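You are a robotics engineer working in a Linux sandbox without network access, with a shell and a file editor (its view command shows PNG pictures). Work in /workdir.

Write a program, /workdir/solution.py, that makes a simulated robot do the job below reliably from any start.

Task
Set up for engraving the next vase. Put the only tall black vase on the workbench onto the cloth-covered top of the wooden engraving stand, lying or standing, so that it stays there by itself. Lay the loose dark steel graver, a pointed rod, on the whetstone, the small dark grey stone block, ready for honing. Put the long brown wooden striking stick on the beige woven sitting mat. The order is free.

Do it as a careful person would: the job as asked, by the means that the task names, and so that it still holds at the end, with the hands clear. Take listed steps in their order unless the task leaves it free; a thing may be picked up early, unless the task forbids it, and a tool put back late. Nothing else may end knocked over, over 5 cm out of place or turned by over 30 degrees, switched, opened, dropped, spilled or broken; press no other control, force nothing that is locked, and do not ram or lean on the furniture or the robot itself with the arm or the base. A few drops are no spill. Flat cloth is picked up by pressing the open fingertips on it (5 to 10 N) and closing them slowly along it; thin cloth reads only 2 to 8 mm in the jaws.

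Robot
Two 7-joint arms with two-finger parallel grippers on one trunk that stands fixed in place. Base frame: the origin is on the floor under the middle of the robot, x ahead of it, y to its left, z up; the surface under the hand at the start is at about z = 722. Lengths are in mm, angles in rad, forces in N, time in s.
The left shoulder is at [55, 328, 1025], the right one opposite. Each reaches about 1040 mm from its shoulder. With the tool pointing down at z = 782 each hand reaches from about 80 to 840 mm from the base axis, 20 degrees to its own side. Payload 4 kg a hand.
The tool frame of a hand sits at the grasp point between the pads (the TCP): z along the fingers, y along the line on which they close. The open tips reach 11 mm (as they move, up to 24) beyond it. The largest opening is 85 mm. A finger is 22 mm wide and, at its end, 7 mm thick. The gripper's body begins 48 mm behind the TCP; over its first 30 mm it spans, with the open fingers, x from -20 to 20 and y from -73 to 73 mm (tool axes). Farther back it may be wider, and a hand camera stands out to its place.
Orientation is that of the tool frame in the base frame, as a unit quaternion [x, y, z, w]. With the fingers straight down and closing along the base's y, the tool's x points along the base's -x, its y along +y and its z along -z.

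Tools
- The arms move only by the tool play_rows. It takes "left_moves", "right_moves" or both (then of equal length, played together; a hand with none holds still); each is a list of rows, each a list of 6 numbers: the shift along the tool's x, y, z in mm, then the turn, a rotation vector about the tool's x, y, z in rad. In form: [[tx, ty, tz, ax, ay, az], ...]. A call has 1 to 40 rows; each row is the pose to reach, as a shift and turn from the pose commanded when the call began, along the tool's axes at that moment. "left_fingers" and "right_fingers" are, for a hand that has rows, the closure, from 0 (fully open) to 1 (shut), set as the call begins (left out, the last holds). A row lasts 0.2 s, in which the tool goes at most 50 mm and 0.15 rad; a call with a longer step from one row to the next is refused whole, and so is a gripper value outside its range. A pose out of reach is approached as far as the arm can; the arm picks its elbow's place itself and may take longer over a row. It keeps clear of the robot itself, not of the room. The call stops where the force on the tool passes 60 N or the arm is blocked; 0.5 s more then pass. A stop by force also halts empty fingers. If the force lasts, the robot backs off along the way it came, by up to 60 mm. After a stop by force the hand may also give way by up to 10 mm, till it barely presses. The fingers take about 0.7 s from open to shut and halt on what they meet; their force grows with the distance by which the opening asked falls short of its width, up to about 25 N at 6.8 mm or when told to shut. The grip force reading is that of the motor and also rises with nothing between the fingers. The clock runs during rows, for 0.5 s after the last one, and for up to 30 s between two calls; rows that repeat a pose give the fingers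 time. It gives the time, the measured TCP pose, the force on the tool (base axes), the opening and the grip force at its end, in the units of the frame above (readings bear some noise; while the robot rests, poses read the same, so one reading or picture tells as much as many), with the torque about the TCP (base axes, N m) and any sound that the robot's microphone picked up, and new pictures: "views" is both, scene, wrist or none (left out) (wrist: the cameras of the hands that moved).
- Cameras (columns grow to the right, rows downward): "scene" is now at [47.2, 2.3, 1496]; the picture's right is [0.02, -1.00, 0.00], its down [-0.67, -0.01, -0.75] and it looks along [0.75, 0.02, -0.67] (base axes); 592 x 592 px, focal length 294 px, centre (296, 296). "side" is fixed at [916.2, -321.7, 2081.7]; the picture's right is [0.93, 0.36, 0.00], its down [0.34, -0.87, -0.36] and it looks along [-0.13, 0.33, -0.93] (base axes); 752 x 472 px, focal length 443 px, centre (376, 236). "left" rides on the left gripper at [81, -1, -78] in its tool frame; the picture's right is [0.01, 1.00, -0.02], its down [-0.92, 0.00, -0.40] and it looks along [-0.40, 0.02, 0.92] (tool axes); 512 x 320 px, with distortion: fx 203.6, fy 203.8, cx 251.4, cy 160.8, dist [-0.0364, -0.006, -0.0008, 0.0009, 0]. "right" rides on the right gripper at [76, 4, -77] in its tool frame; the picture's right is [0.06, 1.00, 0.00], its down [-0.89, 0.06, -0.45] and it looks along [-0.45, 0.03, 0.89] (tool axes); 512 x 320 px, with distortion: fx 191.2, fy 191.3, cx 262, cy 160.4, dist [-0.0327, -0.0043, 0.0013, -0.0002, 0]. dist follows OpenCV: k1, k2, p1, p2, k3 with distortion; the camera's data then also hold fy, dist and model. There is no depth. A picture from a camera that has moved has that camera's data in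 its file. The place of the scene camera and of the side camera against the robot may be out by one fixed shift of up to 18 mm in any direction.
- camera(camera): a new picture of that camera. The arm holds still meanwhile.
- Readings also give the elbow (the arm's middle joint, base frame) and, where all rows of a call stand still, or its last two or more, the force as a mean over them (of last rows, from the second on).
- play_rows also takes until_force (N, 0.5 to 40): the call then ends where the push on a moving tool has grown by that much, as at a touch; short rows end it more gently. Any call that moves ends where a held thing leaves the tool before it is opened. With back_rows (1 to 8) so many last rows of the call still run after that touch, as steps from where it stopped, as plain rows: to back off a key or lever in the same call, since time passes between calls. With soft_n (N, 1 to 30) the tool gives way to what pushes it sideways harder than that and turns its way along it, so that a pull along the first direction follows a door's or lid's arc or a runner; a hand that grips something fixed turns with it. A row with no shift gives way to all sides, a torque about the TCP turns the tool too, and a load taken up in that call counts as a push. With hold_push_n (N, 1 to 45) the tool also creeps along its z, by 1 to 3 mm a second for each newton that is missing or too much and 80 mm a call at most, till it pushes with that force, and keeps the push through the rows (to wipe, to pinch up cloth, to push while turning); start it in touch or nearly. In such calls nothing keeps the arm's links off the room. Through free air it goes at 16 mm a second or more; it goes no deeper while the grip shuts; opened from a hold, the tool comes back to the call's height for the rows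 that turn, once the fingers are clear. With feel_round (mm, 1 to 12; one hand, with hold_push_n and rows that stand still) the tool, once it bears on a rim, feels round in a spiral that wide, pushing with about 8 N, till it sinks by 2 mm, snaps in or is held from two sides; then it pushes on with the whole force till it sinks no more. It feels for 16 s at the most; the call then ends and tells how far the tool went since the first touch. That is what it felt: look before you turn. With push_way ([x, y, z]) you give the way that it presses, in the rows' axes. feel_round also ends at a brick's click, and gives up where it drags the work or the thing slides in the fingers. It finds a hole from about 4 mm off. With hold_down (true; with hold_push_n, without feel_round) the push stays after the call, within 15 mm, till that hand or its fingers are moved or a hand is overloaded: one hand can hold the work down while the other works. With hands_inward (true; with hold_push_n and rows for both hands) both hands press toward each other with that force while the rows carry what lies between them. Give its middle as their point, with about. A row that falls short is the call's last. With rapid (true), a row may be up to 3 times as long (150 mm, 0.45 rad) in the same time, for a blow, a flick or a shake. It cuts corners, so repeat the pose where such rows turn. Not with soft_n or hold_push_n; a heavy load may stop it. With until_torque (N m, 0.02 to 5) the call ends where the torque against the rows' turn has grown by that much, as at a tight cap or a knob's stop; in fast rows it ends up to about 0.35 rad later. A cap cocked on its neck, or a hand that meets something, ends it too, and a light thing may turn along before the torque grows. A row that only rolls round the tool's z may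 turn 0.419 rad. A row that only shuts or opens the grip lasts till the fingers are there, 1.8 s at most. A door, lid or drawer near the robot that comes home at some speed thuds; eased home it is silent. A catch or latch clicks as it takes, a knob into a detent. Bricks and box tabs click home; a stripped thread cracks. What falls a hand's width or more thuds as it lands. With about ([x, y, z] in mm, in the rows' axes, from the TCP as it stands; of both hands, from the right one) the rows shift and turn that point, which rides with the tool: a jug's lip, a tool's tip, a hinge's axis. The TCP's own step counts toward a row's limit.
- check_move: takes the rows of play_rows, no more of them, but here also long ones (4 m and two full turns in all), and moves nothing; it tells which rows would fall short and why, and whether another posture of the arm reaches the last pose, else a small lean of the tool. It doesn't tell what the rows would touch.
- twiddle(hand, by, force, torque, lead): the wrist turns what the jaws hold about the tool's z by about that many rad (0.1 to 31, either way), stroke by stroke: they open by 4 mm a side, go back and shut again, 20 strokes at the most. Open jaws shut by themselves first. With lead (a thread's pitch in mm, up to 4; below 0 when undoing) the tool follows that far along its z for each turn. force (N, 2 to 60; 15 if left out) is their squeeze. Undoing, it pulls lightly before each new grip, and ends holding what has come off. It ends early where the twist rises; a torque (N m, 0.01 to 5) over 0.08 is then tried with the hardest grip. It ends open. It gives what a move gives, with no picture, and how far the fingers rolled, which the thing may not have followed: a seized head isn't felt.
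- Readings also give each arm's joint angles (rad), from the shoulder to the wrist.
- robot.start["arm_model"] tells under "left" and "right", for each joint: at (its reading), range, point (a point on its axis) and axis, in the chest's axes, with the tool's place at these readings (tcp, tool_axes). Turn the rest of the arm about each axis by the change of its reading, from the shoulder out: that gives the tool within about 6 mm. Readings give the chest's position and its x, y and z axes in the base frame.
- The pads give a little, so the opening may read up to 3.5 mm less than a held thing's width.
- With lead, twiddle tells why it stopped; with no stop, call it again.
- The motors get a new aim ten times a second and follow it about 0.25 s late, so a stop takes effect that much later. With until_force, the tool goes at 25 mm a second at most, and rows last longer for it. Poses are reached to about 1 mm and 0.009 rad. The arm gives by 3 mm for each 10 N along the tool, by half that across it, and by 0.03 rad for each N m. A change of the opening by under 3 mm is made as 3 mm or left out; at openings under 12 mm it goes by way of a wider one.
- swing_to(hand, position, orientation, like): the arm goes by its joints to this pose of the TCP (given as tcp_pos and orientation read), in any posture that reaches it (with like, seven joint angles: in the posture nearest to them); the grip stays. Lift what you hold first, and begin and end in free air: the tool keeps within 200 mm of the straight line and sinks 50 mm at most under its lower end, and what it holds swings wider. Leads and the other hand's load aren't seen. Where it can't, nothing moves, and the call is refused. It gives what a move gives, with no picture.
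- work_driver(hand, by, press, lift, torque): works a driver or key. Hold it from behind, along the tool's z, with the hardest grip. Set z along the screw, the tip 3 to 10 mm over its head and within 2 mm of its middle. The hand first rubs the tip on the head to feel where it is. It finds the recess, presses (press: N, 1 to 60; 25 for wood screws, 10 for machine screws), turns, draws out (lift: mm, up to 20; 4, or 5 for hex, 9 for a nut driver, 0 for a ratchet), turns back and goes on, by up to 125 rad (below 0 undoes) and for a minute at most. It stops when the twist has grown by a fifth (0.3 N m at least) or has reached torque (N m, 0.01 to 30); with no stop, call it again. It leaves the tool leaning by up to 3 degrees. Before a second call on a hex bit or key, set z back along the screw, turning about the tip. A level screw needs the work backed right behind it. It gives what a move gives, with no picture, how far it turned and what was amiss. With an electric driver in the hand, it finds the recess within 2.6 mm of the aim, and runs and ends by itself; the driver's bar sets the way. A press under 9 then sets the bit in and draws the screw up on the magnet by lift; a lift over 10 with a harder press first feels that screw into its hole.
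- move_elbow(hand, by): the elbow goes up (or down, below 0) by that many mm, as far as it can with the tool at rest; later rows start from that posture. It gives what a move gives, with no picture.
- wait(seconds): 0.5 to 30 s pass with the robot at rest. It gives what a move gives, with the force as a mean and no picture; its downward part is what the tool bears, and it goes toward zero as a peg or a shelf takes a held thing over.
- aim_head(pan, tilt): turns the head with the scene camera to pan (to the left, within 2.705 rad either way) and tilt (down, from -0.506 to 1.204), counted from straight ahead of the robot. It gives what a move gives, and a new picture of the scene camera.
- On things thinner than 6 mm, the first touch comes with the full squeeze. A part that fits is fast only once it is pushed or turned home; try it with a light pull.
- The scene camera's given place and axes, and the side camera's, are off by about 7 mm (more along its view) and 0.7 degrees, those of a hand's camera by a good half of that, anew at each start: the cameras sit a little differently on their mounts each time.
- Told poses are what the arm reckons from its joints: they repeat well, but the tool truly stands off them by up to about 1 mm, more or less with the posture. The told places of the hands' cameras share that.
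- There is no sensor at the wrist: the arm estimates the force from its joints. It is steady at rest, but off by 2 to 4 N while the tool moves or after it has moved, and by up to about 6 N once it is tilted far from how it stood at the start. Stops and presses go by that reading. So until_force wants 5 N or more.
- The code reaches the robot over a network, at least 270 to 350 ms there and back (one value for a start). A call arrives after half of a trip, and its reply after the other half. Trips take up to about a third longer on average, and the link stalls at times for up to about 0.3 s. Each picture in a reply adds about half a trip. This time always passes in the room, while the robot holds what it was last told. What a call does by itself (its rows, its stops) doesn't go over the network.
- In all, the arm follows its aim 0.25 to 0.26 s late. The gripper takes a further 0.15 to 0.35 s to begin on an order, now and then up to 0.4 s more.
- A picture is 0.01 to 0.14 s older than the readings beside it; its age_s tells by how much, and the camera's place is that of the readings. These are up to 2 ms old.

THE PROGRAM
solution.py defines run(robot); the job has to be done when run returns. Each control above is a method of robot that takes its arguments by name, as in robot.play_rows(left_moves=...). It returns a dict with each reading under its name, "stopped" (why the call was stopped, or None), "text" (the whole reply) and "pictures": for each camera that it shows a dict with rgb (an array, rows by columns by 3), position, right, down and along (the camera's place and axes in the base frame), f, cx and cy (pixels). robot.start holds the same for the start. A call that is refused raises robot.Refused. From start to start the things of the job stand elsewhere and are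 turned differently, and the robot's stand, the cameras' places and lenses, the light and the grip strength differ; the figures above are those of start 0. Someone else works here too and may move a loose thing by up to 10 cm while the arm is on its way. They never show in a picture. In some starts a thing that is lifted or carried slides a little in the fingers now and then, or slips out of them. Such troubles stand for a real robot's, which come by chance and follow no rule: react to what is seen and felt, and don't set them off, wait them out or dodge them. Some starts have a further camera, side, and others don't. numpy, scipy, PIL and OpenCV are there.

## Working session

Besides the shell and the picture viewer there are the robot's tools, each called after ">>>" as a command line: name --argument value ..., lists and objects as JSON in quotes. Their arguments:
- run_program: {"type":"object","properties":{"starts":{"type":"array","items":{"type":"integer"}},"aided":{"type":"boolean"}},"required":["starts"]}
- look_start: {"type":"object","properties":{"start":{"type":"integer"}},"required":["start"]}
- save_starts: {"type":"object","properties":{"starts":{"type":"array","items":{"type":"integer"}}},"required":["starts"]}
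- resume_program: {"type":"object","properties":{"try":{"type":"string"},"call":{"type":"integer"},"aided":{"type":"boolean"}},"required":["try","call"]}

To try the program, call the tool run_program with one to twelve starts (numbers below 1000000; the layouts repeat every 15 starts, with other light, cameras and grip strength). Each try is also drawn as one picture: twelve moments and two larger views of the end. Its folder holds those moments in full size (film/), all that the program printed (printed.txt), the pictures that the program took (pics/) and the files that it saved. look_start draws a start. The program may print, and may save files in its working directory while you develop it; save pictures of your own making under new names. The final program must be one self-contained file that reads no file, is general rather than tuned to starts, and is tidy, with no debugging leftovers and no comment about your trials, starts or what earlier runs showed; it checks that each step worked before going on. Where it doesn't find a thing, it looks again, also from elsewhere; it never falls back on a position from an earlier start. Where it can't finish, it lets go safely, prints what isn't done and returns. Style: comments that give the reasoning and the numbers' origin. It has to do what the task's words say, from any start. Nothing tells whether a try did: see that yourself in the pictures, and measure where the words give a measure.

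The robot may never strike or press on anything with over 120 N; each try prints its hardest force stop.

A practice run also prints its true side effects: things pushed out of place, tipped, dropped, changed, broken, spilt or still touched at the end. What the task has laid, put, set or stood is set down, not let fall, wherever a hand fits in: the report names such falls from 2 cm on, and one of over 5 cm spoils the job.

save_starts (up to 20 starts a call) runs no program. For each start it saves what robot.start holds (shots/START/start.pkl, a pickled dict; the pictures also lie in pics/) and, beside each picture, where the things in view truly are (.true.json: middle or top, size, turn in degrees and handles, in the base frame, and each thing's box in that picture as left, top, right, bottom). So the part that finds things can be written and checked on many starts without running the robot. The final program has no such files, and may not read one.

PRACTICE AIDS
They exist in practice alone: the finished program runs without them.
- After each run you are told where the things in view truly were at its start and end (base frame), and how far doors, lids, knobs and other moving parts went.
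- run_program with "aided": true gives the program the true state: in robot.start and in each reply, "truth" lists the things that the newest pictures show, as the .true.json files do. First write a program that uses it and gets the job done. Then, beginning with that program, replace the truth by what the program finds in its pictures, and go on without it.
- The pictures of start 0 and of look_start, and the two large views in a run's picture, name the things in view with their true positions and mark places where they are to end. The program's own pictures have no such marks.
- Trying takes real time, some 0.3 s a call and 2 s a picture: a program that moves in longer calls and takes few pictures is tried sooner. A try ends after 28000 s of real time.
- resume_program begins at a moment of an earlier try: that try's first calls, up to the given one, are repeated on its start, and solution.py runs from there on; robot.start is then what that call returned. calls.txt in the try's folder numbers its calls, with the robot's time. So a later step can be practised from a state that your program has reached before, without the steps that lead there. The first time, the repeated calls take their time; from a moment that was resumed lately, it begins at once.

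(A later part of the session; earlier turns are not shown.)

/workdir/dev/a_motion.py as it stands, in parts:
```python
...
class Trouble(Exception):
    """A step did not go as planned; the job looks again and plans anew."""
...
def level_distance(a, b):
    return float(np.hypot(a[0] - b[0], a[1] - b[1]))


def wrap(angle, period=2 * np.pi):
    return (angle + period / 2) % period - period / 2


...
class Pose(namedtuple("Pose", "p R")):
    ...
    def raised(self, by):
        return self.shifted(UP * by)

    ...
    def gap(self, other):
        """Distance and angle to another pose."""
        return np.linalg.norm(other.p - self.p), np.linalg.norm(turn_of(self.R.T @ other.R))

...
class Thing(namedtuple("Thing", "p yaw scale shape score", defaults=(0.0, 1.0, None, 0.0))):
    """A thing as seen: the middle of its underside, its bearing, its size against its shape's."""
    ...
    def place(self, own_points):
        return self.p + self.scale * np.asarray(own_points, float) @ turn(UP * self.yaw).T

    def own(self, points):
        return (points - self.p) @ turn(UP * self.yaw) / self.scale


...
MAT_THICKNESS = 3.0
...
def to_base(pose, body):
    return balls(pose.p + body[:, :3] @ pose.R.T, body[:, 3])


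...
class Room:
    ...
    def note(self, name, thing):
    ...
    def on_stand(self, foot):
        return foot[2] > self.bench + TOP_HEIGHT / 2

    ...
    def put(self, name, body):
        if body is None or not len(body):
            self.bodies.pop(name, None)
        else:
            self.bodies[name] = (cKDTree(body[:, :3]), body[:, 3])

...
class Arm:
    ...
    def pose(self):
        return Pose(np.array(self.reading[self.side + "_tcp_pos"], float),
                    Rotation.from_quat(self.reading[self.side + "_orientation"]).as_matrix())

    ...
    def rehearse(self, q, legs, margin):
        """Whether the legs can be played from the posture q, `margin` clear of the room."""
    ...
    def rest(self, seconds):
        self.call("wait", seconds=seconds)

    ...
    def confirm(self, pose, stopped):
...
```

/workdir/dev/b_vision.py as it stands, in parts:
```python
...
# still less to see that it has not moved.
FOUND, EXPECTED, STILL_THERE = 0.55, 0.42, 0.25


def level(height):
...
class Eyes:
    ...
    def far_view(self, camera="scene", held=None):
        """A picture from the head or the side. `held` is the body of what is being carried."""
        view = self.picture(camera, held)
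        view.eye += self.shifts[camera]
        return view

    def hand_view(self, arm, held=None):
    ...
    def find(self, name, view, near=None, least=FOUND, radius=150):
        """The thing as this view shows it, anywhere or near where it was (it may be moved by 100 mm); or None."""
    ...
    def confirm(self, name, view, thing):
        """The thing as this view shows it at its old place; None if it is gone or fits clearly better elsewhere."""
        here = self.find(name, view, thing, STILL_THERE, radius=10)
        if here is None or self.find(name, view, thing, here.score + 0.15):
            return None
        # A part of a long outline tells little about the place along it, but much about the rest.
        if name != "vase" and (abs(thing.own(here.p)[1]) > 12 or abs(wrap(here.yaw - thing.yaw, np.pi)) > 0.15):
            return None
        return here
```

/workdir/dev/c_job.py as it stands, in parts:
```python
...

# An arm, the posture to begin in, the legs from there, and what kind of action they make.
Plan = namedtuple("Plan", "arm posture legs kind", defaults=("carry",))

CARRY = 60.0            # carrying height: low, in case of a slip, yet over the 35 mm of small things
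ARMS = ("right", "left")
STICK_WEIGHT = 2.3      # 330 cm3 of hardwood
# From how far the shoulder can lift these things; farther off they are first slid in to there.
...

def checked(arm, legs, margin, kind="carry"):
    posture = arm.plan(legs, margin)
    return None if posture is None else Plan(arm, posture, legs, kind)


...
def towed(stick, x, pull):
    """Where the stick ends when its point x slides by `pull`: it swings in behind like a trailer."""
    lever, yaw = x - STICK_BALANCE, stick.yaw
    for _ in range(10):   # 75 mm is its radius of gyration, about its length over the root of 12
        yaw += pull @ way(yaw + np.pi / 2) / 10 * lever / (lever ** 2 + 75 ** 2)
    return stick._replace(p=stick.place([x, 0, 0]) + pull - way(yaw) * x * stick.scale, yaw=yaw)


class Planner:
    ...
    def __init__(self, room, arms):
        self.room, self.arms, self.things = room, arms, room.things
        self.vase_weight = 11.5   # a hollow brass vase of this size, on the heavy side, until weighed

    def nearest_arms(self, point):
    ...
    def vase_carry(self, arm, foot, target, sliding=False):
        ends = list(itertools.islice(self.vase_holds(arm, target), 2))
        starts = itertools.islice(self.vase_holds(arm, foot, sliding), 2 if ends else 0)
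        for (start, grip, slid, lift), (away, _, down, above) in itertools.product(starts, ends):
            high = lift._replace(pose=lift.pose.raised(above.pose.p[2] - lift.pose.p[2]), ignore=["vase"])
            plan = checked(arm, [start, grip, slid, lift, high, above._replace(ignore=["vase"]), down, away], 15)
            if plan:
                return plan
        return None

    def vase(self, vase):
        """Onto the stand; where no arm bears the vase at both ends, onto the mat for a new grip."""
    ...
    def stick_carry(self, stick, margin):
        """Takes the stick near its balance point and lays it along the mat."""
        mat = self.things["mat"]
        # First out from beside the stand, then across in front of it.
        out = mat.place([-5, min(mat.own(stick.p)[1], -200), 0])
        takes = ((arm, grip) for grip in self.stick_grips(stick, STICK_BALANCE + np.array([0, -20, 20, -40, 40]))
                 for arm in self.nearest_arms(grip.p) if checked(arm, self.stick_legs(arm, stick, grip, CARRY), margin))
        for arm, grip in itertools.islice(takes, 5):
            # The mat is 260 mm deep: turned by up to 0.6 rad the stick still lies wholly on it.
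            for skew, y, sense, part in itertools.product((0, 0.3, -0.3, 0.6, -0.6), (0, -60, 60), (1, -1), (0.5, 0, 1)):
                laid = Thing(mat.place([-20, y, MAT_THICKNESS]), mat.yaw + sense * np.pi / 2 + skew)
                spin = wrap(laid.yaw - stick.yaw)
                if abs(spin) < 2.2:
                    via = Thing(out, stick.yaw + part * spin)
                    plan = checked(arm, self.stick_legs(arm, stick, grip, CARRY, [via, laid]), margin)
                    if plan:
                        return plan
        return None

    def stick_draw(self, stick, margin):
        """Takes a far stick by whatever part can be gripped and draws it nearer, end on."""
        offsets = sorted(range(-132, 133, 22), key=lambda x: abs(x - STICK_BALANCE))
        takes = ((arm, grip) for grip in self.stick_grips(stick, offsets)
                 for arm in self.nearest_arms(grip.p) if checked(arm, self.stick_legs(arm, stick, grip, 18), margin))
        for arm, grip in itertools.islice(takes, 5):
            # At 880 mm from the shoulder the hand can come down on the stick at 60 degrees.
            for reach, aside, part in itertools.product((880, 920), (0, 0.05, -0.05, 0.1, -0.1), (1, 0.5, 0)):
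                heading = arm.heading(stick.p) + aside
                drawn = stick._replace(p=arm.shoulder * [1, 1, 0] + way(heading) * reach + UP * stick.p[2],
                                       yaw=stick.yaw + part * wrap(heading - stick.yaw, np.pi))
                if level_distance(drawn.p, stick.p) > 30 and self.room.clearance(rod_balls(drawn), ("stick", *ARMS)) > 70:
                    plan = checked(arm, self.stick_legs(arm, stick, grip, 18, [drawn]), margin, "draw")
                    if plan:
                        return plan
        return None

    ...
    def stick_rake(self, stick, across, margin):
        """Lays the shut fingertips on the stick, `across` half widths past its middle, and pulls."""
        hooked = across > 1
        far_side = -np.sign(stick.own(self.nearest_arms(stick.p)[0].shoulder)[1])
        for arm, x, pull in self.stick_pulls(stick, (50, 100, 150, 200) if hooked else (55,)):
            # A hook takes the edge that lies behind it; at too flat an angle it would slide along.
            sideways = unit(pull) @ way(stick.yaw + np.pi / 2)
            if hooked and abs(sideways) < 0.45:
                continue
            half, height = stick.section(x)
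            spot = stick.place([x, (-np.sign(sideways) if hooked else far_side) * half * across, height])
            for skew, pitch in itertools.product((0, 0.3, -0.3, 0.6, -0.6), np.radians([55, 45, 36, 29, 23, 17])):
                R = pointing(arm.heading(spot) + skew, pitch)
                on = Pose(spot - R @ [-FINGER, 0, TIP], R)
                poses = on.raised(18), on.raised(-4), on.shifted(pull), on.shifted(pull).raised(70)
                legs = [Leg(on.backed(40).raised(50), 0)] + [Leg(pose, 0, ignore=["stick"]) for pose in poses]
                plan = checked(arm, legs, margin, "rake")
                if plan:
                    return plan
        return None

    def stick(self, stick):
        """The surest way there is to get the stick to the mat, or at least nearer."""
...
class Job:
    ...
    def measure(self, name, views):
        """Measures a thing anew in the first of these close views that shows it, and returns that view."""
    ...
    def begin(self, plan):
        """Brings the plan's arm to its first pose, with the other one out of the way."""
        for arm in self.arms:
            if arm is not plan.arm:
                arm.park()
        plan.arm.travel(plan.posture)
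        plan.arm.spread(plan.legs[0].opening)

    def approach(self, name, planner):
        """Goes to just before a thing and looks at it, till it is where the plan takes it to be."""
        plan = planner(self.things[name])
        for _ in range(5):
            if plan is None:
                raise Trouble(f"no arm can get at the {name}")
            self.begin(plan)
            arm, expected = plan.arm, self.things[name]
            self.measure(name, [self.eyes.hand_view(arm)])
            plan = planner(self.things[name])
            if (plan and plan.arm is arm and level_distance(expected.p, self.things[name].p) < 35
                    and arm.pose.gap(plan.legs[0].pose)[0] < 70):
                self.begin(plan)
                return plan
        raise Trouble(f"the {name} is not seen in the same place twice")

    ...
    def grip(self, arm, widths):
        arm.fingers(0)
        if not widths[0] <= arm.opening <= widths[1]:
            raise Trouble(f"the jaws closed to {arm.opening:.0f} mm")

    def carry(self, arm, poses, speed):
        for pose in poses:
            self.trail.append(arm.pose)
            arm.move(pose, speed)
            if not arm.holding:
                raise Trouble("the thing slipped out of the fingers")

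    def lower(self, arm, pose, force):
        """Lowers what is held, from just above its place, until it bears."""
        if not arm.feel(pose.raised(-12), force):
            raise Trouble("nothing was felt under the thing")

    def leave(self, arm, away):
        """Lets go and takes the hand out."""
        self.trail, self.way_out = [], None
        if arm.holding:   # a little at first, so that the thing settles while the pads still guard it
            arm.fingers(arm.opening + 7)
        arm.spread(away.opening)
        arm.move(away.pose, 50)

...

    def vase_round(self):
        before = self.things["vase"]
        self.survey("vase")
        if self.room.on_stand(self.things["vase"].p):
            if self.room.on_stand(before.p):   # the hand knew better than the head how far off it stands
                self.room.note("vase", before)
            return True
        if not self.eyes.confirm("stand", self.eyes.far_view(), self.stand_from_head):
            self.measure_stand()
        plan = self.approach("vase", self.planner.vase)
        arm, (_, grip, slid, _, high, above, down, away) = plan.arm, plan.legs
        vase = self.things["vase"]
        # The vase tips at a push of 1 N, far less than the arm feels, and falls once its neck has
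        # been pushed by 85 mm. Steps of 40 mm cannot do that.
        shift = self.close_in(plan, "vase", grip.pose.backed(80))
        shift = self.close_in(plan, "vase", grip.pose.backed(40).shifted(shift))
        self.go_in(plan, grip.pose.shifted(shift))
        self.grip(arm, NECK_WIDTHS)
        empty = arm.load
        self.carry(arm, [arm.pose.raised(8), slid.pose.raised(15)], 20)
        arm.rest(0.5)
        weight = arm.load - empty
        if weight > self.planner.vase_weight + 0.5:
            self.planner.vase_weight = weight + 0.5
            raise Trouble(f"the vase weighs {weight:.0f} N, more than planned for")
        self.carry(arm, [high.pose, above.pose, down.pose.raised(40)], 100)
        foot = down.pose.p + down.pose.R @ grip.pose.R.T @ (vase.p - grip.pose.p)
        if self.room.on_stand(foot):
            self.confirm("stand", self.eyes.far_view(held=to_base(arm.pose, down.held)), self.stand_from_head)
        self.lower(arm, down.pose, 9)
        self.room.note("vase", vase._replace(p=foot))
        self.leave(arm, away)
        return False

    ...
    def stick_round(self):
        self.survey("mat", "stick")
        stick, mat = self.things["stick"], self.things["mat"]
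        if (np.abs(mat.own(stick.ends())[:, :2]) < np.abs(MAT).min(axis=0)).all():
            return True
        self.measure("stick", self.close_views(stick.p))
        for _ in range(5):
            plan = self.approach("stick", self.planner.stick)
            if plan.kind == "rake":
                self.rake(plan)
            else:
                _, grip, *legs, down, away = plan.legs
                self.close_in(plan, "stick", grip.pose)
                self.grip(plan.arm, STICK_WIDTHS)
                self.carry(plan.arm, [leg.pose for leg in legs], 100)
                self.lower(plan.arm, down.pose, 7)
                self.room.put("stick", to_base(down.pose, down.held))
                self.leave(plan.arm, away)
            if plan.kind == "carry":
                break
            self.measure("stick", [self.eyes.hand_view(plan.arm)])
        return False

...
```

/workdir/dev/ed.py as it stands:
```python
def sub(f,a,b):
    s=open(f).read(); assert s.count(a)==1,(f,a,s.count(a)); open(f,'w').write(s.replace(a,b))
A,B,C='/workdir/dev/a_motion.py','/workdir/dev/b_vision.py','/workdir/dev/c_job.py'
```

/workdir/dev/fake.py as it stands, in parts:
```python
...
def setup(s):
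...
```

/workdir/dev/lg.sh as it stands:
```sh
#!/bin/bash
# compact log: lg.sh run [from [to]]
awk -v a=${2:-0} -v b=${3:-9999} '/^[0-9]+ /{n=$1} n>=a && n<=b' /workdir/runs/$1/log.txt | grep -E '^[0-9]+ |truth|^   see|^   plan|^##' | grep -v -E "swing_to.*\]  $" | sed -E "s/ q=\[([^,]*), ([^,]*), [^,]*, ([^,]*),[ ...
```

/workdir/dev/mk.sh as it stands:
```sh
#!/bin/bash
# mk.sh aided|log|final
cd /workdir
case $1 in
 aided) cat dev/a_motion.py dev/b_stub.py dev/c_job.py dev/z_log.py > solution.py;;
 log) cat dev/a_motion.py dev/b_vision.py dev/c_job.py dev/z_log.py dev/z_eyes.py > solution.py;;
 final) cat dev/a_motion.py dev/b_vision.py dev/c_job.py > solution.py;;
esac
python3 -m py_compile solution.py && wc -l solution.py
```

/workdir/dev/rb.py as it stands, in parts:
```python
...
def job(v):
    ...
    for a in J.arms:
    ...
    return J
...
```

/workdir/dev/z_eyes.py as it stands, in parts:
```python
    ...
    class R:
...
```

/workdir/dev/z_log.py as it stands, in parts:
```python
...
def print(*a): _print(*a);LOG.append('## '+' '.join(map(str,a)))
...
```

>>> run_program --starts '[67,54,55,56,57,58,59,6]'

```text
start 67: the program ran to its end; ended at 458 s after 200 calls; force stops 0; side effects: none; picture: runs/016_start67/film.png
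truly, at the start (base frame, mm): plain vase middle [900.0, -226.0, 930.0], turned -50.0 degrees; engraving stand top [986.0, 331.0, 1065.0], turned -84.0 degrees; graver middle [386.0, 61.0, 732.0], turned -126.0 degrees; whetstone middle [707.0, -248.0, 737.0], turned 6.0 degrees; striking stick middle [977.0, -16.0, 744.0], turned 42.0 degrees; sitting mat middle [643.0, 220.0, 729.0], its own corners [[493.0, 483.0, 729.0], [540.0, -70.0, 729.0], [797.0, -20.0, 729.0], [747.0, 490.0, 729.0]], 100% lying open
truly, at the end (base frame, mm): plain vase middle [900.0, 375.0, 1262.0], turned 3.0 degrees; engraving stand top [986.0, 331.0, 1065.0], turned -84.0 degrees; graver middle [699.0, -249.0, 751.0], turned -174.0 degrees; whetstone middle [707.0, -248.0, 737.0], turned 6.0 degrees; striking stick middle [626.0, 219.0, 746.0], turned 91.0 degrees; sitting mat middle [643.0, 219.0, 729.0], its own corners [[493.0, 482.0, 729.0], [540.0, -71.0, 729.0], [797.0, -20.0, 729.0], [747.0, 488.0, 729.0]], 100% lying open
truly, parts that move: earphone case lid turns from 0 (shut) to 100 (open) degrees: -0 at the start, -0 to 28 on the way, 28 at the end; dividers leg turns from 2 (shut) to 80 (open) degrees: 52 at the start, 52 to 52 on the way, 52 at the end; earphone case lid turns from 0 (shut) to 100 (open) degrees: 28 at the start, 28 to 28 on the way, 28 at the end; earphone case lid turns from 0 (shut) to 100 (open) degrees: -0 at the start, -0 to -0 on the way, -0 at the end; earphone case ring turns from 0 (shut) to 75 (open) degrees: -0 at the start, -0.1 to -0 on the way, -0.1 at the end; earphone case ring turns from 0 (shut) to 75 (open) degrees: -0 at the start, -0 to -0 on the way, -0 at the end; earphone case ring turns from 0 (shut) to 75 (open) degrees: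 -0 at the start, -0.1 to -0 on the way, -0.1 at the end
Vase, stick and graver are in their places.
cpu 18

start 54: the program ran to its end; ended at 479 s after 205 calls; force stops 0; side effects: none; picture: runs/016_start54/film.png
truly, at the start (base frame, mm): plain vase middle [862.0, -47.0, 932.0], turned -49.0 degrees; engraving stand top [938.0, 511.0, 1067.0], turned -83.0 degrees; graver middle [397.0, -6.0, 734.0], turned -107.0 degrees; whetstone middle [724.0, -71.0, 739.0], turned 109.0 degrees; striking stick middle [1030.0, 284.0, 745.0], turned -22.0 degrees; sitting mat middle [597.0, 394.0, 731.0], its own corners [[442.0, 654.0, 731.0], [499.0, 102.0, 731.0], [755.0, 156.0, 731.0], [696.0, 665.0, 731.0]], 100% lying open; felt pad middle [499.0, -511.0, 740.0]
truly, at the end (base frame, mm): plain vase middle [840.0, 547.0, 1263.0], turned -42.0 degrees; engraving stand top [938.0, 511.0, 1067.0], turned -83.0 degrees; graver middle [727.0, -80.0, 753.0], turned -71.0 degrees; whetstone middle [724.0, -71.0, 739.0], turned 109.0 degrees; striking stick middle [576.0, 389.0, 747.0], turned -82.0 degrees; sitting mat middle [597.0, 394.0, 731.0], its own corners [[442.0, 654.0, 731.0], [499.0, 102.0, 731.0], [755.0, 156.0, 731.0], [696.0, 665.0, 731.0]], 100% lying open
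truly, parts that move: earphone case lid turns from 0 (shut) to 100 (open) degrees: -0 at the start, -0 to 28 on the way, 28 at the end; dividers leg turns from 2 (shut) to 80 (open) degrees: 52 at the start, 52 to 52 on the way, 52 at the end; earphone case lid turns from 0 (shut) to 100 (open) degrees: 28 at the start, 28 to 28 on the way, 28 at the end; earphone case lid turns from 0 (shut) to 100 (open) degrees: -0 at the start, -0 to -0 on the way, -0 at the end; earphone case ring turns from 0 (shut) to 75 (open) degrees: -0 at the start, -0 to -0 on the way, -0 at the end; earphone case ring turns from 0 (shut) to 75 (open) degrees: -0 at the start, -0 to -0 on the way, -0 at the end; earphone case ring turns from 0 (shut) to 75 (open) degrees: -0 at the start, -0 to -0 on the way, -0 at the end
Vase, stick and graver are in their places.
cpu 21

start 55: the program ran to its end; ended at 497 s after 220 calls; force stops 0; side effects: none; picture: runs/016_start55/film.png
truly, at the start (base frame, mm): plain vase middle [852.0, -170.0, 917.0], turned -51.0 degrees; engraving stand top [944.0, 385.0, 1052.0], turned -85.0 degrees; graver middle [331.0, 58.0, 720.0], turned 178.0 degrees; whetstone middle [681.0, -140.0, 724.0], turned 118.0 degrees; striking stick middle [1037.0, 116.0, 730.0], turned -138.0 degrees; sitting mat middle [600.0, 279.0, 716.0], its own corners [[453.0, 544.0, 716.0], [494.0, -10.0, 716.0], [751.0, 36.0, 716.0], [708.0, 547.0, 716.0]], 100% lying open
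truly, at the end (base frame, mm): plain vase middle [841.0, 424.0, 1248.0], turned -19.0 degrees; engraving stand top [944.0, 385.0, 1052.0], turned -85.0 degrees; graver middle [676.0, -129.0, 736.0], turned 120.0 degrees; whetstone middle [680.0, -140.0, 724.0], turned 119.0 degrees; striking stick middle [578.0, 272.0, 732.0], turned -85.0 degrees; sitting mat middle [600.0, 279.0, 716.0], its own corners [[453.0, 544.0, 716.0], [494.0, -10.0, 716.0], [751.0, 36.0, 716.0], [708.0, 547.0, 716.0]], 100% lying open
truly, parts that move: earphone case lid turns from 0 (shut) to 100 (open) degrees: -0 at the start, -0 to 28 on the way, 28 at the end; earphone case lid turns from 0 (shut) to 100 (open) degrees: -0 at the start, -0 to -0 on the way, -0 at the end; earphone case lid turns from 0 (shut) to 100 (open) degrees: 28 at the start, 28 to 28 on the way, 28 at the end; dividers leg turns from 2 (shut) to 80 (open) degrees: 52 at the start, 52 to 52 on the way, 52 at the end; earphone case ring turns from 0 (shut) to 75 (open) degrees: -0 at the start, -0 to -0 on the way, -0 at the end
Vase, stick and graver are in their places.
cpu 21

start 56: the program ran to its end; ended at 616 s after 284 calls; force stops 0; side effects: none; picture: runs/016_start56/film.png
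truly, at the start (base frame, mm): plain vase middle [816.0, -322.0, 924.0], turned -59.0 degrees; engraving stand top [986.0, 214.0, 1059.0], turned -93.0 degrees; graver middle [372.0, 87.0, 726.0], turned 13.0 degrees; whetstone middle [638.0, -299.0, 731.0], turned -83.0 degrees; striking stick middle [1018.0, -96.0, 737.0], turned -66.0 degrees; sitting mat middle [630.0, 157.0, 722.0], its own corners [[522.0, 441.0, 723.0], [484.0, -113.0, 723.0], [745.0, -104.0, 723.0], [774.0, 408.0, 723.0]], 100% lying open; earphone case lid middle [537.0, -347.0, 737.0], turned to 28.0 degrees (shut 0.0, open 100.0); earphone case middle [530.0, -323.0, 732.0], turned -165.0 degrees
truly, at the end (base frame, mm): plain vase middle [897.0, 264.0, 1255.0], turned -3.0 degrees; engraving stand top [986.0, 214.0, 1059.0], turned -93.0 degrees; graver middle [637.0, -287.0, 744.0], turned 96.0 degrees; whetstone middle [638.0, -298.0, 731.0], turned -83.0 degrees; striking stick middle [606.0, 158.0, 739.0], turned 87.0 degrees; sitting mat middle [630.0, 157.0, 722.0], its own corners [[522.0, 440.0, 723.0], [484.0, -113.0, 723.0], [745.0, -104.0, 723.0], [774.0, 408.0, 723.0]], 100% lying open
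truly, parts that move: earphone case lid turns from 0 (shut) to 100 (open) degrees: 28 at the start, -0 to 28 on the way, 28 at the end; dividers leg turns from 2 (shut) to 80 (open) degrees: 52 at the start, 52 to 52 on the way, 52 at the end; earphone case lid turns from 0 (shut) to 100 (open) degrees: 28 at the start, 28 to 28 on the way, 28 at the end; earphone case lid turns from 0 (shut) to 100 (open) degrees: -0 at the start, -0 to -0 on the way, -0 at the end; earphone case ring turns from 0 (shut) to 75 (open) degrees: -0 at the start, -0 to -0 on the way, -0 at the end
Setback: the stick is not seen in the same place twice.
Setback: the stick is not seen in the same place twice.
Setback: the stick is not seen in the same place twice.
Vase, stick and graver are in their places.
cpu 33

start 57: the program ran to its end; ended at 483 s after 199 calls; force stops 0; side effects: none; picture: runs/016_start57/film.png
truly, at the start (base frame, mm): plain vase middle [793.0, -652.0, 916.0], turned -60.0 degrees; engraving stand top [974.0, -119.0, 1051.0], turned -94.0 degrees; graver middle [308.0, -272.0, 718.0], turned 153.0 degrees; whetstone middle [428.0, -575.0, 723.0], turned 61.0 degrees; striking stick middle [1028.0, -405.0, 728.0], turned 50.0 degrees; sitting mat middle [617.0, -169.0, 715.0], its own corners [[514.0, 116.0, 715.0], [465.0, -437.0, 715.0], [727.0, -432.0, 715.0], [766.0, 79.0, 715.0]], 100% lying open
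truly, at the end (base frame, mm): plain vase middle [882.0, -66.0, 1247.0], turned -34.0 degrees; engraving stand top [974.0, -119.0, 1051.0], turned -94.0 degrees; graver middle [421.0, -584.0, 735.0], turned -118.0 degrees; whetstone middle [428.0, -575.0, 723.0], turned 61.0 degrees; striking stick middle [596.0, -172.0, 730.0], turned -94.0 degrees; sitting mat middle [617.0, -169.0, 715.0], its own corners [[514.0, 116.0, 715.0], [465.0, -437.0, 715.0], [727.0, -432.0, 715.0], [766.0, 79.0, 715.0]], 100% lying open
truly, parts that move: earphone case lid turns from 0 (shut) to 100 (open) degrees: 28 at the start, 28 to 28 on the way, 28 at the end; earphone case lid turns from 0 (shut) to 100 (open) degrees: -0 at the start, -0 to -0 on the way, -0 at the end; earphone case lid turns from 0 (shut) to 100 (open) degrees: -0 at the start, -0 to 28 on the way, 28 at the end; dividers leg turns from 2 (shut) to 80 (open) degrees: 52 at the start, 52 to 52 on the way, 52 at the end; earphone case ring turns from 0 (shut) to 75 (open) degrees: -0 at the start, -0 to -0 on the way, -0 at the end; earphone case ring turns from 0 (shut) to 75 (open) degrees: -0 at the start, -0 to -0 on the way, -0 at the end; earphone case ring turns from 0 (shut) to 75 (open) degrees: -0 at the start, -0 to -0 on the way, -0 at the end
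Setback: the stand is no longer where it was.
Vase, stick and graver are in their places.
cpu 21

start 58: the program ran to its end; ended at 436 s after 189 calls; force stops 0; side effects: none; picture: runs/016_start58/film.png
truly, at the start (base frame, mm): plain vase middle [869.0, -178.0, 930.0], turned -50.0 degrees; engraving stand top [953.0, 379.0, 1065.0], turned -84.0 degrees; graver middle [380.0, 62.0, 732.0], turned 115.0 degrees; whetstone middle [700.0, -207.0, 736.0], turned 29.0 degrees; striking stick middle [905.0, 91.0, 744.0], turned 7.0 degrees; sitting mat middle [610.0, 267.0, 728.0], its own corners [[459.0, 530.0, 728.0], [508.0, -23.0, 728.0], [765.0, 27.0, 728.0], [713.0, 537.0, 728.0]], 100% lying open
truly, at the end (base frame, mm): plain vase middle [868.0, 422.0, 1262.0], turned -19.0 degrees; engraving stand top [953.0, 379.0, 1065.0], turned -84.0 degrees; graver middle [712.0, -204.0, 748.0], turned 27.0 degrees; whetstone middle [700.0, -207.0, 736.0], turned 31.0 degrees; striking stick middle [589.0, 262.0, 746.0], turned -83.0 degrees; sitting mat middle [610.0, 267.0, 728.0], its own corners [[459.0, 530.0, 728.0], [508.0, -23.0, 728.0], [765.0, 27.0, 728.0], [713.0, 537.0, 728.0]], 100% lying open
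truly, parts that move: earphone case lid turns from 0 (shut) to 100 (open) degrees: -0 at the start, -0 to 28 on the way, 28 at the end; dividers leg turns from 2 (shut) to 80 (open) degrees: 52 at the start, 52 to 52 on the way, 52 at the end; earphone case lid turns from 0 (shut) to 100 (open) degrees: 28 at the start, 28 to 28 on the way, 28 at the end; earphone case lid turns from 0 (shut) to 100 (open) degrees: -0 at the start, -0 to -0 on the way, -0 at the end; earphone case ring turns from 0 (shut) to 75 (open) degrees: -0 at the start, -0 to -0 on the way, -0 at the end
Vase, stick and graver are in their places.
cpu 17

start 59: the program ran to its end; ended at 557 s after 237 calls; force stops 0; side effects: none; picture: runs/016_start59/film.png
truly, at the start (base frame, mm): plain vase middle [812.0, -398.0, 929.0], turned -61.0 degrees; engraving stand top [1002.0, 132.0, 1064.0], turned -95.0 degrees; graver middle [449.0, -43.0, 732.0], turned -108.0 degrees; whetstone middle [660.0, -330.0, 736.0], turned 117.0 degrees; striking stick middle [1085.0, -165.0, 743.0], turned -76.0 degrees; sitting mat middle [644.0, 89.0, 728.0], its own corners [[547.0, 376.0, 728.0], [488.0, -177.0, 728.0], [750.0, -177.0, 728.0], [797.0, 334.0, 728.0]], 100% lying open; earphone case middle [527.0, -388.0, 738.0], turned -167.0 degrees; earphone case lid middle [533.0, -412.0, 742.0], turned to 28.0 degrees (shut 0.0, open 100.0)
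truly, at the end (base frame, mm): plain vase middle [905.0, 188.0, 1260.0], turned 16.0 degrees; engraving stand top [1002.0, 132.0, 1064.0], turned -95.0 degrees; graver middle [665.0, -339.0, 749.0], turned -64.0 degrees; whetstone middle [660.0, -330.0, 736.0], turned 116.0 degrees; striking stick middle [619.0, 85.0, 749.0], turned -94.0 degrees; sitting mat middle [644.0, 88.0, 728.0], its own corners [[546.0, 375.0, 728.0], [488.0, -176.0, 728.0], [750.0, -177.0, 728.0], [797.0, 333.0, 728.0]], 100% lying open
truly, parts that move: earphone case lid turns from 0 (shut) to 100 (open) degrees: 28 at the start, -0 to 28 on the way, 28 at the end; earphone case lid turns from 0 (shut) to 100 (open) degrees: -0 at the start, -0 to -0 on the way, -0 at the end; earphone case lid turns from 0 (shut) to 100 (open) degrees: 28 at the start, 28 to 28 on the way, 28 at the end; dividers leg turns from 2 (shut) to 80 (open) degrees: 52 at the start, 52 to 52 on the way, 52 at the end; earphone case ring turns from 0 (shut) to 75 (open) degrees: -0 at the start, -0 to -0 on the way, -0 at the end; earphone case ring turns from 0 (shut) to 75 (open) degrees: -0 at the start, -0 to -0 on the way, -0 at the end; earphone case ring turns from 0 (shut) to 75 (open) degrees: -0 at the start, -0 to -0 on the way, -0 at the end
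Vase, stick and graver are in their places.
cpu 25

start 6: the program ran to its end; ended at 560 s after 248 calls; force stops 0; side effects: none; picture: runs/016_start6/film.png
truly, at the start (base frame, mm): plain vase middle [884.0, -242.0, 915.0], turned -51.0 degrees; engraving stand top [981.0, 312.0, 1050.0], turned -85.0 degrees; graver middle [493.0, -146.0, 717.0], turned 72.0 degrees; whetstone middle [717.0, -237.0, 722.0], turned 78.0 degrees; striking stick middle [1117.0, 19.0, 729.0], turned 18.0 degrees; sitting mat middle [636.0, 208.0, 713.0], its own corners [[491.0, 474.0, 714.0], [528.0, -80.0, 714.0], [786.0, -35.0, 714.0], [746.0, 476.0, 714.0]], 100% lying open
truly, at the end (base frame, mm): plain vase middle [880.0, 354.0, 1246.0], turned 2.0 degrees; engraving stand top [981.0, 312.0, 1050.0], turned -85.0 degrees; graver middle [721.0, -224.0, 734.0], turned 76.0 degrees; whetstone middle [717.0, -237.0, 722.0], turned 78.0 degrees; striking stick middle [613.0, 209.0, 731.0], turned 95.0 degrees; sitting mat middle [636.0, 207.0, 713.0], its own corners [[491.0, 473.0, 714.0], [528.0, -80.0, 714.0], [786.0, -35.0, 714.0], [745.0, 475.0, 714.0]], 100% lying open
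truly, parts that move: earphone case lid turns from 0 (shut) to 100 (open) degrees: -0 at the start, -0 to 28 on the way, 28 at the end; earphone case lid turns from 0 (shut) to 100 (open) degrees: -0 at the start, -0 to -0 on the way, -0 at the end; earphone case lid turns from 0 (shut) to 100 (open) degrees: 28 at the start, 28 to 28 on the way, 28 at the end; dividers leg turns from 2 (shut) to 80 (open) degrees: 52 at the start, 52 to 52 on the way, 52 at the end; earphone case ring turns from 0 (shut) to 75 (open) degrees: -0 at the start, -0 to -0 on the way, -0 at the end
Setback: the vase weighs 12 N, more than planned for.
Vase, stick and graver are in their places.
cpu 24
```

```bash
cd /workdir
dev/lg.sh 016_start56 | grep -E "stick|##" | sed -n 1,16p;  dev/lg.sh 016_start56 | grep -E "stick|##" | tail -26;  dev/lg.sh 016_start57 | grep -E "stand|##"; dev/lg.sh 016_start6 | grep -B7 "weighs"; dev/lg.sh 016_start6 | grep -E "stick"
```

```text
## refused swing_to [ 0.87  0.4   0.2   2.33 -0.78 -1.43  0.28] it found no way there; nothing moved
   see #17 scene stick all p=[1009 -94 721] yaw=114 k=0.90 s=0.82/0.55
   see #18 right stick 150 p=[1019 -96 721] yaw=114 k=0.91 s=0.84/0.42
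   plan stick ('right' 'rake' [-40.0 -13.0 47.0])
   see #19 right stick 150 p=[1017 -94 721] yaw=114 k=0.93 s=0.70/0.42
   plan stick ('right' 'rake' [113.0 -5.0 51.0])
   see #20 right stick 150 p=[1020 -99 721] yaw=114 k=0.92 s=0.78/0.42
   plan stick ('right' 'rake' [-40.0 -14.0 47.0])
   see #21 right stick 150 p=[1018 -95 721] yaw=114 k=0.93 s=0.71/0.42
   plan stick ('right' 'rake' [113.0 -5.0 51.0])
   see #22 right stick 150 p=[1020 -100 721] yaw=114 k=0.91 s=0.77/0.42
   plan stick ('right' 'rake' [-40.0 -13.0 47.0])
   see #23 right stick 150 p=[1018 -94 721] yaw=114 k=0.93 s=0.72/0.42
   plan stick ('right' 'rake' [113.0 -5.0 51.0])
## Setback: the stick is not seen in the same place twice.
   see #24 scene stick all p=[1009 -94 721] yaw=114 k=0.91 s=0.82/0.55
   see #34 right stick 150 p=[1018 -95 721] yaw=114 k=0.93 s=0.71/0.42
   plan stick ('right' 'rake' [113.0 -5.0 51.0])
   see #35 right stick 150 p=[1020 -99 721] yaw=114 k=0.91 s=0.78/0.42
   plan stick ('right' 'rake' [-40.0 -13.0 47.0])
   see #36 right stick 150 p=[1018 -95 721] yaw=114 k=0.93 s=0.71/0.42
   plan stick ('right' 'rake' [113.0 -5.0 50.0])
   see #37 right stick 150 p=[1020 -99 721] yaw=114 k=0.91 s=0.78/0.42
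   plan stick ('right' 'rake' [-40.0 -13.0 47.0])
## Setback: the stick is not seen in the same place twice.
   see #38 scene stick all p=[1009 -93 721] yaw=114 k=0.91 s=0.82/0.55
   see #39 right stick 150 p=[1019 -96 721] yaw=114 k=0.92 s=0.84/0.42
   plan stick ('right' 'rake' [113.0 -5.0 51.0])
   see #40 right stick 150 p=[1019 -98 721] yaw=114 k=0.92 s=0.78/0.42
   plan stick ('right' 'rake' [113.0 -5.0 51.0])
   see #41 right stick 10 p=[1020 -99 721] yaw=114 k=0.92 s=0.76/0.25
   see #41 right stick 150 p=[1020 -99 721] yaw=114 k=0.92 s=0.76/0.91
   see #42 right stick 150 p=[930 -199 721] yaw=165 k=0.93 s=0.79/0.42
   plan stick ('right' 'carry' [-14.0 -0.0 35.0])
   see #43 right stick 150 p=[932 -199 721] yaw=165 k=0.93 s=0.81/0.42
   plan stick ('right' 'carry' [-14.0 0.0 35.0])
   see #44 right stick 10 p=[932 -198 721] yaw=165 k=0.93 s=0.71/0.25
   see #44 right stick 150 p=[932 -198 721] yaw=165 k=0.93 s=0.71/0.86
   see #45 scene stick all p=[604 155 721] yaw=-92 k=0.91 s=0.84/0.55
   see #56 scene stick all p=[604 155 721] yaw=-92 k=0.91 s=0.84/0.55
## Vase stick and graver are in their places.
## cpu 33
   see #0 scene stand all p=[942 -87 724] yaw=-4 k=1.00 s=0.96/0.55
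   see #3 scene stand all p=[969 -122 714] yaw=-4 k=1.00 s=0.97/0.55
   see #4 right stand 150 p=[974 -119 714] yaw=-4 k=1.00 s=0.80/0.42
   see #6 scene stand 10 p=[970 -122 714] yaw=-4 k=1.00 s=0.97/0.25
   see #6 scene stand 150 p=[968 -122 714] yaw=-4 k=1.00 s=0.97/1.12
   see #10 scene stand 10 p=[957 -135 714] yaw=-8 k=1.00 s=0.55/0.25
   see #10 scene stand 150 p=[830 -129 714] yaw=-178 k=1.00 s=0.55/0.70
## Setback: the stand is no longer where it was.
   see #12 scene stand 10 p=[970 -122 714] yaw=-4 k=1.00 s=0.97/0.25
   see #12 scene stand 150 p=[968 -122 714] yaw=-4 k=1.00 s=0.97/1.12
   see #16 scene stand 10 p=[971 -118 714] yaw=-5 k=1.00 s=0.56/0.25
   see #16 scene stand 150 p=[807 -127 714] yaw=-176 k=1.00 s=0.59/0.71
## Vase stick and graver are in their places.
## cpu 21
   see #9 right vase 10 p=[888 -242 712] yaw=0 k=1.00 s=0.68/0.25
   see #9 right vase 150 p=[888 -242 712] yaw=0 k=1.00 s=0.68/0.83
50 t=115.3 right {uf8} p=[883.2 -242.0 1061.9] F=[0.0 0.6 0.6] w=85.1 el=1.569  
51 t=117.6 right f1.0 p=[883.2 -242.2 1062.1] F=[-0.1 0.6 0.8] w=44.5 el=1.569  
52 t=119.1 right p=[883.6 -242.5 1067.6] F=[0.2 0.5 -10.0] w=44.5 el=1.567  
53 t=121.2 right p=[889.1 -244.3 1079.2] F=[-0.3 0.4 -11.7] w=44.5 el=1.543  
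54 wait {'seconds': 0.5}
## Setback: the vase weighs 12 N more than planned for.
   see #22 scene stick all p=[1111 15 712] yaw=-162 k=0.97 s=0.87/0.55
   see #23 left stick 150 p=[1116 18 712] yaw=-162 k=1.00 s=0.92/0.42
   plan stick ('right' 'draw' [150.0 0.0 49.0])
   see #24 right stick 150 p=[1118 19 712] yaw=-163 k=1.01 s=0.89/0.42
   plan stick ('right' 'draw' [150.0 0.0 48.0])
   see #25 right stick 10 p=[1116 18 712] yaw=-163 k=1.01 s=0.83/0.25
   see #25 right stick 150 p=[1117 18 712] yaw=-163 k=1.01 s=0.83/0.98
   see #26 right stick 150 p=[965 -32 712] yaw=-162 k=1.08 s=0.52/0.42
   plan stick ('right' 'carry' [1.0 -0.0 37.0])
   see #27 right stick 150 p=[890 -57 712] yaw=-162 k=1.05 s=0.74/0.42
   plan stick ('right' 'carry' [-14.0 0.0 31.0])
   see #28 right stick 150 p=[891 -57 712] yaw=-162 k=1.04 s=0.89/0.42
   plan stick ('right' 'carry' [-14.0 0.0 31.0])
   see #29 right stick 10 p=[895 -55 712] yaw=-162 k=1.01 s=0.80/0.25
   see #29 right stick 150 p=[895 -56 712] yaw=-162 k=1.02 s=0.80/0.95
   see #30 scene stick all p=[613 208 712] yaw=-85 k=0.98 s=0.81/0.55
   see #41 scene stick all p=[613 208 712] yaw=-85 k=0.98 s=0.81/0.55
## Vase stick and graver are in their places.
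```

```bash
cd /workdir/dev && ./lg.sh 012_start45 | grep -B12 -A6 "no longer" | grep -v -E "wait|cam " | cut -c1-140; python3 - <<'E'
from ed import *
sub(C,'''# An arm, the posture to begin in, the legs from there, and what kind of action they make.
Plan = namedtuple("Plan", "arm posture legs kind", defaults=("carry",))
''','''# An arm, the posture to begin in, the legs from there, the thing as they leave it, and how they move it.
Plan = namedtuple("Plan", "arm posture legs outcome kind")
''')
sub(C,'''def checked(arm, legs, margin, kind="carry"):
    posture = arm.plan(legs, margin)
    return None if posture is None else Plan(arm, posture, legs, kind)
''','''def checked(arm, legs, margin, outcome=None, kind="carry"):
    posture = arm.plan(legs, margin)
    return None if posture is None else Plan(arm, posture, legs, outcome, kind)
''')
sub(C,'''above._replace(ignore=["vase"]), down, away], 15)''','''above._replace(ignore=["vase"]), down, away],
                           15, Thing(target))''')
sub(C,'''                laid = Thing(mat.place([-20, y, MAT_THICKNESS]), mat.yaw + sense * np.pi / 2 + skew)''',
'''                laid = stick._replace(p=mat.place([-20, y, MAT_THICKNESS]), yaw=mat.yaw + sense * np.pi / 2 + skew)''')
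sub(C,'[via, laid]), margin)','[via, laid]), margin, laid)')
sub(C,'margin, "draw")','margin, drawn, "draw")')
sub(C,'margin, "rake")','margin, towed(stick, x, pull), "rake")')
sub(C,'''                self.room.put("stick", to_base(down.pose, down.held))
                self.leave(plan.arm, away)
''','''                self.leave(plan.arm, away)
            self.room.note("stick", plan.outcome)
''')
sub(C,'''            arm, expected = plan.arm, self.things[name]
            self.measure(name, [self.eyes.hand_view(arm)])
            plan = planner(self.things[name])
            if (plan and plan.arm is arm and level_distance(expected.p, self.things[name].p) < 35
                    and arm.pose.gap(plan.legs[0].pose)[0] < 70):
                self.begin(plan)
                return plan
''','''            expected = self.things[name]
            self.measure(name, [self.eyes.hand_view(plan.arm)])
            seen = self.things[name]
            # Turns count by how far they move a point 100 mm from the middle.
            surprise = level_distance(expected.p, seen.p) + 100 * abs(wrap(expected.yaw - seen.yaw, np.pi))
            anew = planner(seen)
            if surprise < 40 and anew and anew.arm is plan.arm and anew.arm.pose.gap(anew.legs[0].pose)[0] < 70:
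                self.begin(anew)
                return anew
            if surprise < 10:   # on the border between two ways, either will do
                self.room.note(name, expected)
                return plan
            plan = anew
''')
sub(C,'''        weight = arm.load - empty
        if weight > self.planner.vase_weight + 0.5:
            self.planner.vase_weight = weight + 0.5
            raise Trouble(f"the vase weighs {weight:.0f} N, more than planned for")
        self.carry(arm, [high.pose, above.pose, down.pose.raised(40)], 100)
        foot = down.pose.p + down.pose.R @ grip.pose.R.T @ (vase.p - grip.pose.p)
        if self.room.on_stand(foot):
            self.confirm("stand", self.eyes.far_view(held=to_base(arm.pose, down.held)), self.stand_from_head)
        self.lower(arm, down.pose, 9)
        self.room.note("vase", vase._replace(p=foot))
''','''        weight = arm.load - empty
        if weight > self.planner.vase_weight:
            self.planner.vase_weight = weight
            if not arm.rehearse(arm.joints, [leg._replace(weight=weight) for leg in (high, above, down)], -np.inf):
                raise Trouble(f"at {weight:.0f} N the vase is too heavy for this way")
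        self.carry(arm, [high.pose, above.pose, down.pose.raised(40)], 100)
        if self.stand_moved(to_base(arm.pose, down.held)):
            raise Trouble("the stand is no longer where it was")
        self.lower(arm, down.pose, 9)
        self.room.note("vase", plan.outcome)
''')
sub(C,'''        vase = self.things["vase"]
        # The vase tips''','''        # The vase tips''')
sub(C,'''        if not self.eyes.confirm("stand", self.eyes.far_view(), self.stand_from_head):
''','''        if self.stand_moved():
''')
sub(C,'''    def vase_round(self):
''','''    def stand_moved(self, held=None):
        """Whether the head sees it elsewhere. An arm may hide half of it, so that takes a very good fit."""
        view = self.eyes.far_view(held=held)
        here = self.eyes.find("stand", view, self.stand_from_head, -np.inf, radius=10)
        return self.eyes.find("stand", view, self.stand_from_head, max(here.score, FOUND) + BETTER) is not None

    def vase_round(self):
''')
sub(B,'here.score + 0.15','here.score + BETTER')
sub(B,'''FOUND, EXPECTED, STILL_THERE = 0.55, 0.42, 0.25
''','''FOUND, EXPECTED, STILL_THERE = 0.55, 0.42, 0.25
BETTER = 0.15           # a lead of one fit over another that shadows and grain do not explain
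''')
E
cat > t10.py <<'E'
from fake import *
for s in range(15):
    J=setup(s);o=[]
    for w in (12.5,13.5,14.5,16):
        J.planner.vase_weight=w;v=J.things['vase'];p=J.planner.vase(v)
        if p and not J.room.on_stand(p.outcome.p): p=J.planner.vase(J.room.note('vase',p.outcome))
        J.room.note('vase',v)
        o.append(p and (p.arm.side,J.things['stand'].own(p.outcome.p).round()[:2].tolist()))
    _print(s,o)
E
sed -i 's/_print/print/' t10.py; OMP_NUM_THREADS=1 timeout 550 python3 t10.py
```

```text
   see #40 right stick 150 p=[915 -110 723] yaw=14 k=0.93 s=0.78/0.55
   plan stick ('right' 'draw' [-22.0 -0.0 37.0])
178 t=426.3 right f0.11 p=[869.2 -121.8 852.5] F=[-2.4 0.3 0.8] w=75.2 el=0.735  
   see #41 right stick 150 p=[914 -112 723] yaw=15 k=0.94 s=0.80/0.55
   plan stick ('right' 'draw' [-22.0 -0.0 36.0])
182 t=434.9 right {uf8} p=[892.5 -117.3 753.7] F=[-1.6 0.4 2.7] w=75.2 el=0.586  
   see #42 right stick 10 p=[929 -126 723] yaw=15 k=1.04 s=0.43/0.25
   see #42 right stick 150 p=[981 -112 723] yaw=14 k=0.94 s=0.77/0.58
## Setback: the stick is no longer where it was.
186 t=442.8 right p=[867.2 -122.9 852.8] F=[-1.1 1.1 -0.3] w=75.2 el=0.745  
   see #43 scene mat all p=[604 153 723] yaw=-1 k=0.99 s=0.81/0.55
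   see #43 scene stick all p=[988 -115 723] yaw=-170 k=1.00 edge s=0.47/0.55
0 [('left', [-65.0, 50.0]), ('left', [-65.0, 50.0]), ('left', [-65.0, 50.0]), ('left', [-65.0, 50.0])]
1 [('left', [-65.0, 50.0]), ('left', [-85.0, 48.0]), ('left', [-85.0, 48.0]), None]
2 [('left', [-65.0, 50.0]), ('left', [-65.0, 50.0]), ('left', [-65.0, 50.0]), ('left', [-65.0, 50.0])]
3 [('left', [-65.0, 50.0]), ('left', [-65.0, 50.0]), ('left', [-65.0, 50.0]), ('left', [-65.0, 50.0])]
4 [('left', [-65.0, 50.0]), ('left', [-65.0, 50.0]), ('left', [-65.0, 50.0]), ('left', [-65.0, 50.0])]
5 [('right', [-65.0, -54.0]), None, None, None]
6 [('left', [-65.0, 50.0]), ('left', [-65.0, 50.0]), ('left', [-65.0, 50.0]), ('left', [-65.0, 50.0])]
7 [('left', [-65.0, 50.0]), ('left', [-65.0, 50.0]), ('left', [-65.0, 50.0]), None]
8 [('left', [-65.0, 50.0]), ('left', [-65.0, 50.0]), ('left', [-65.0, 50.0]), ('left', [-85.0, 48.0])]
9 [('left', [-65.0, 50.0]), ('left', [-65.0, 50.0]), None, None]
10 [('left', [-65.0, 50.0]), ('left', [-65.0, 50.0]), ('left', [-65.0, 50.0]), ('left', [-65.0, 50.0])]
11 [('left', [-65.0, 50.0]), ('left', [-65.0, 50.0]), ('left', [-65.0, 50.0]), ('left', [-85.0, 48.0])]
12 [('right', [-85.0, 48.0]), ('right', [-85.0, 48.0]), ('right', [-65.0, -54.0]), ('right', [-65.0, -54.0])]
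13 [('left', [-65.0, 50.0]), ('left', [-65.0, 50.0]), ('left', [-65.0, 50.0]), ('left', [-65.0, 50.0])]
14 [('left', [-85.0, 48.0]), ('left', [-85.0, 48.0]), ('left', [-85.0, 48.0]), None]
```

```bash
cd /workdir && cat > dev/wt.py <<'E'
import glob,re
o=[]
for f in sorted(glob.glob('/workdir/runs/*/log.txt')):
    L=[l for l in open(f) if re.match(r'\d+ t=',l)];w=[]
    for i,l in enumerate(L[:-3]):
        m=re.search(r"fingers': 1.0\} p=\[.*?, .*?, (.*?)\] F=\[.*?, .*?, (.*?)\] w=(\S+)",l)
        if m and float(m[1])>1000 and float(m[3])>30: w.append(round(float(m[2])-float(re.search(r"F=\[.*?, .*?, (.*?)\]",L[i+2])[1]),1))
    o.append((f.split('/')[-2][-9:],w))
print(sorted([max(w) for _,w in o if w]));print([x for x in o if x[1] and max(x[1])>11.3])
E
python3 dev/wt.py
```

```text
[8.0, 8.0, 8.2, 8.5, 8.5, 8.6, 8.7, 8.8, 8.8, 8.9, 8.9, 9.0, 9.0, 9.1, 9.1, 9.1, 9.2, 9.3, 9.3, 9.4, 9.4, 9.5, 9.6, 9.7, 9.7, 9.7, 9.8, 9.8, 9.9, 10.0, 10.0, 10.1, 10.1, 10.2, 10.2, 10.4, 10.9, 11.3, 11.7, 12.5]
[('5_start52', [11.7, 9.3]), ('16_start6', [12.5, 8.4, 9.6])]
```

```bash
cd /workdir/dev && python3 - <<'E'
from ed import *
sub(C,'''        empty = arm.load
''','')
sub(C,'''        arm.rest(0.5)
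        weight = arm.load - empty
        if weight > self.planner.vase_weight:
            self.planner.vase_weight = weight
            if not arm.rehearse(arm.joints, [leg._replace(weight=weight) for leg in (high, above, down)], -np.inf):
                raise Trouble(f"at {weight:.0f} N the vase is too heavy for this way")
''','')
sub(C,'''        self.vase_weight = 11.5   # a hollow brass vase of this size, on the heavy side, until weighed
''','')
sub(C,'self.vase_weight','VASE_WEIGHT')
sub(C,'''STICK_WEIGHT = 2.3 ''','''VASE_WEIGHT = 11.5      # a hollow brass vase of this size, on the heavy side
STICK_WEIGHT = 2.3 ''')
E
cd ..; dev/mk.sh log
```

```text
1511 solution.py
```

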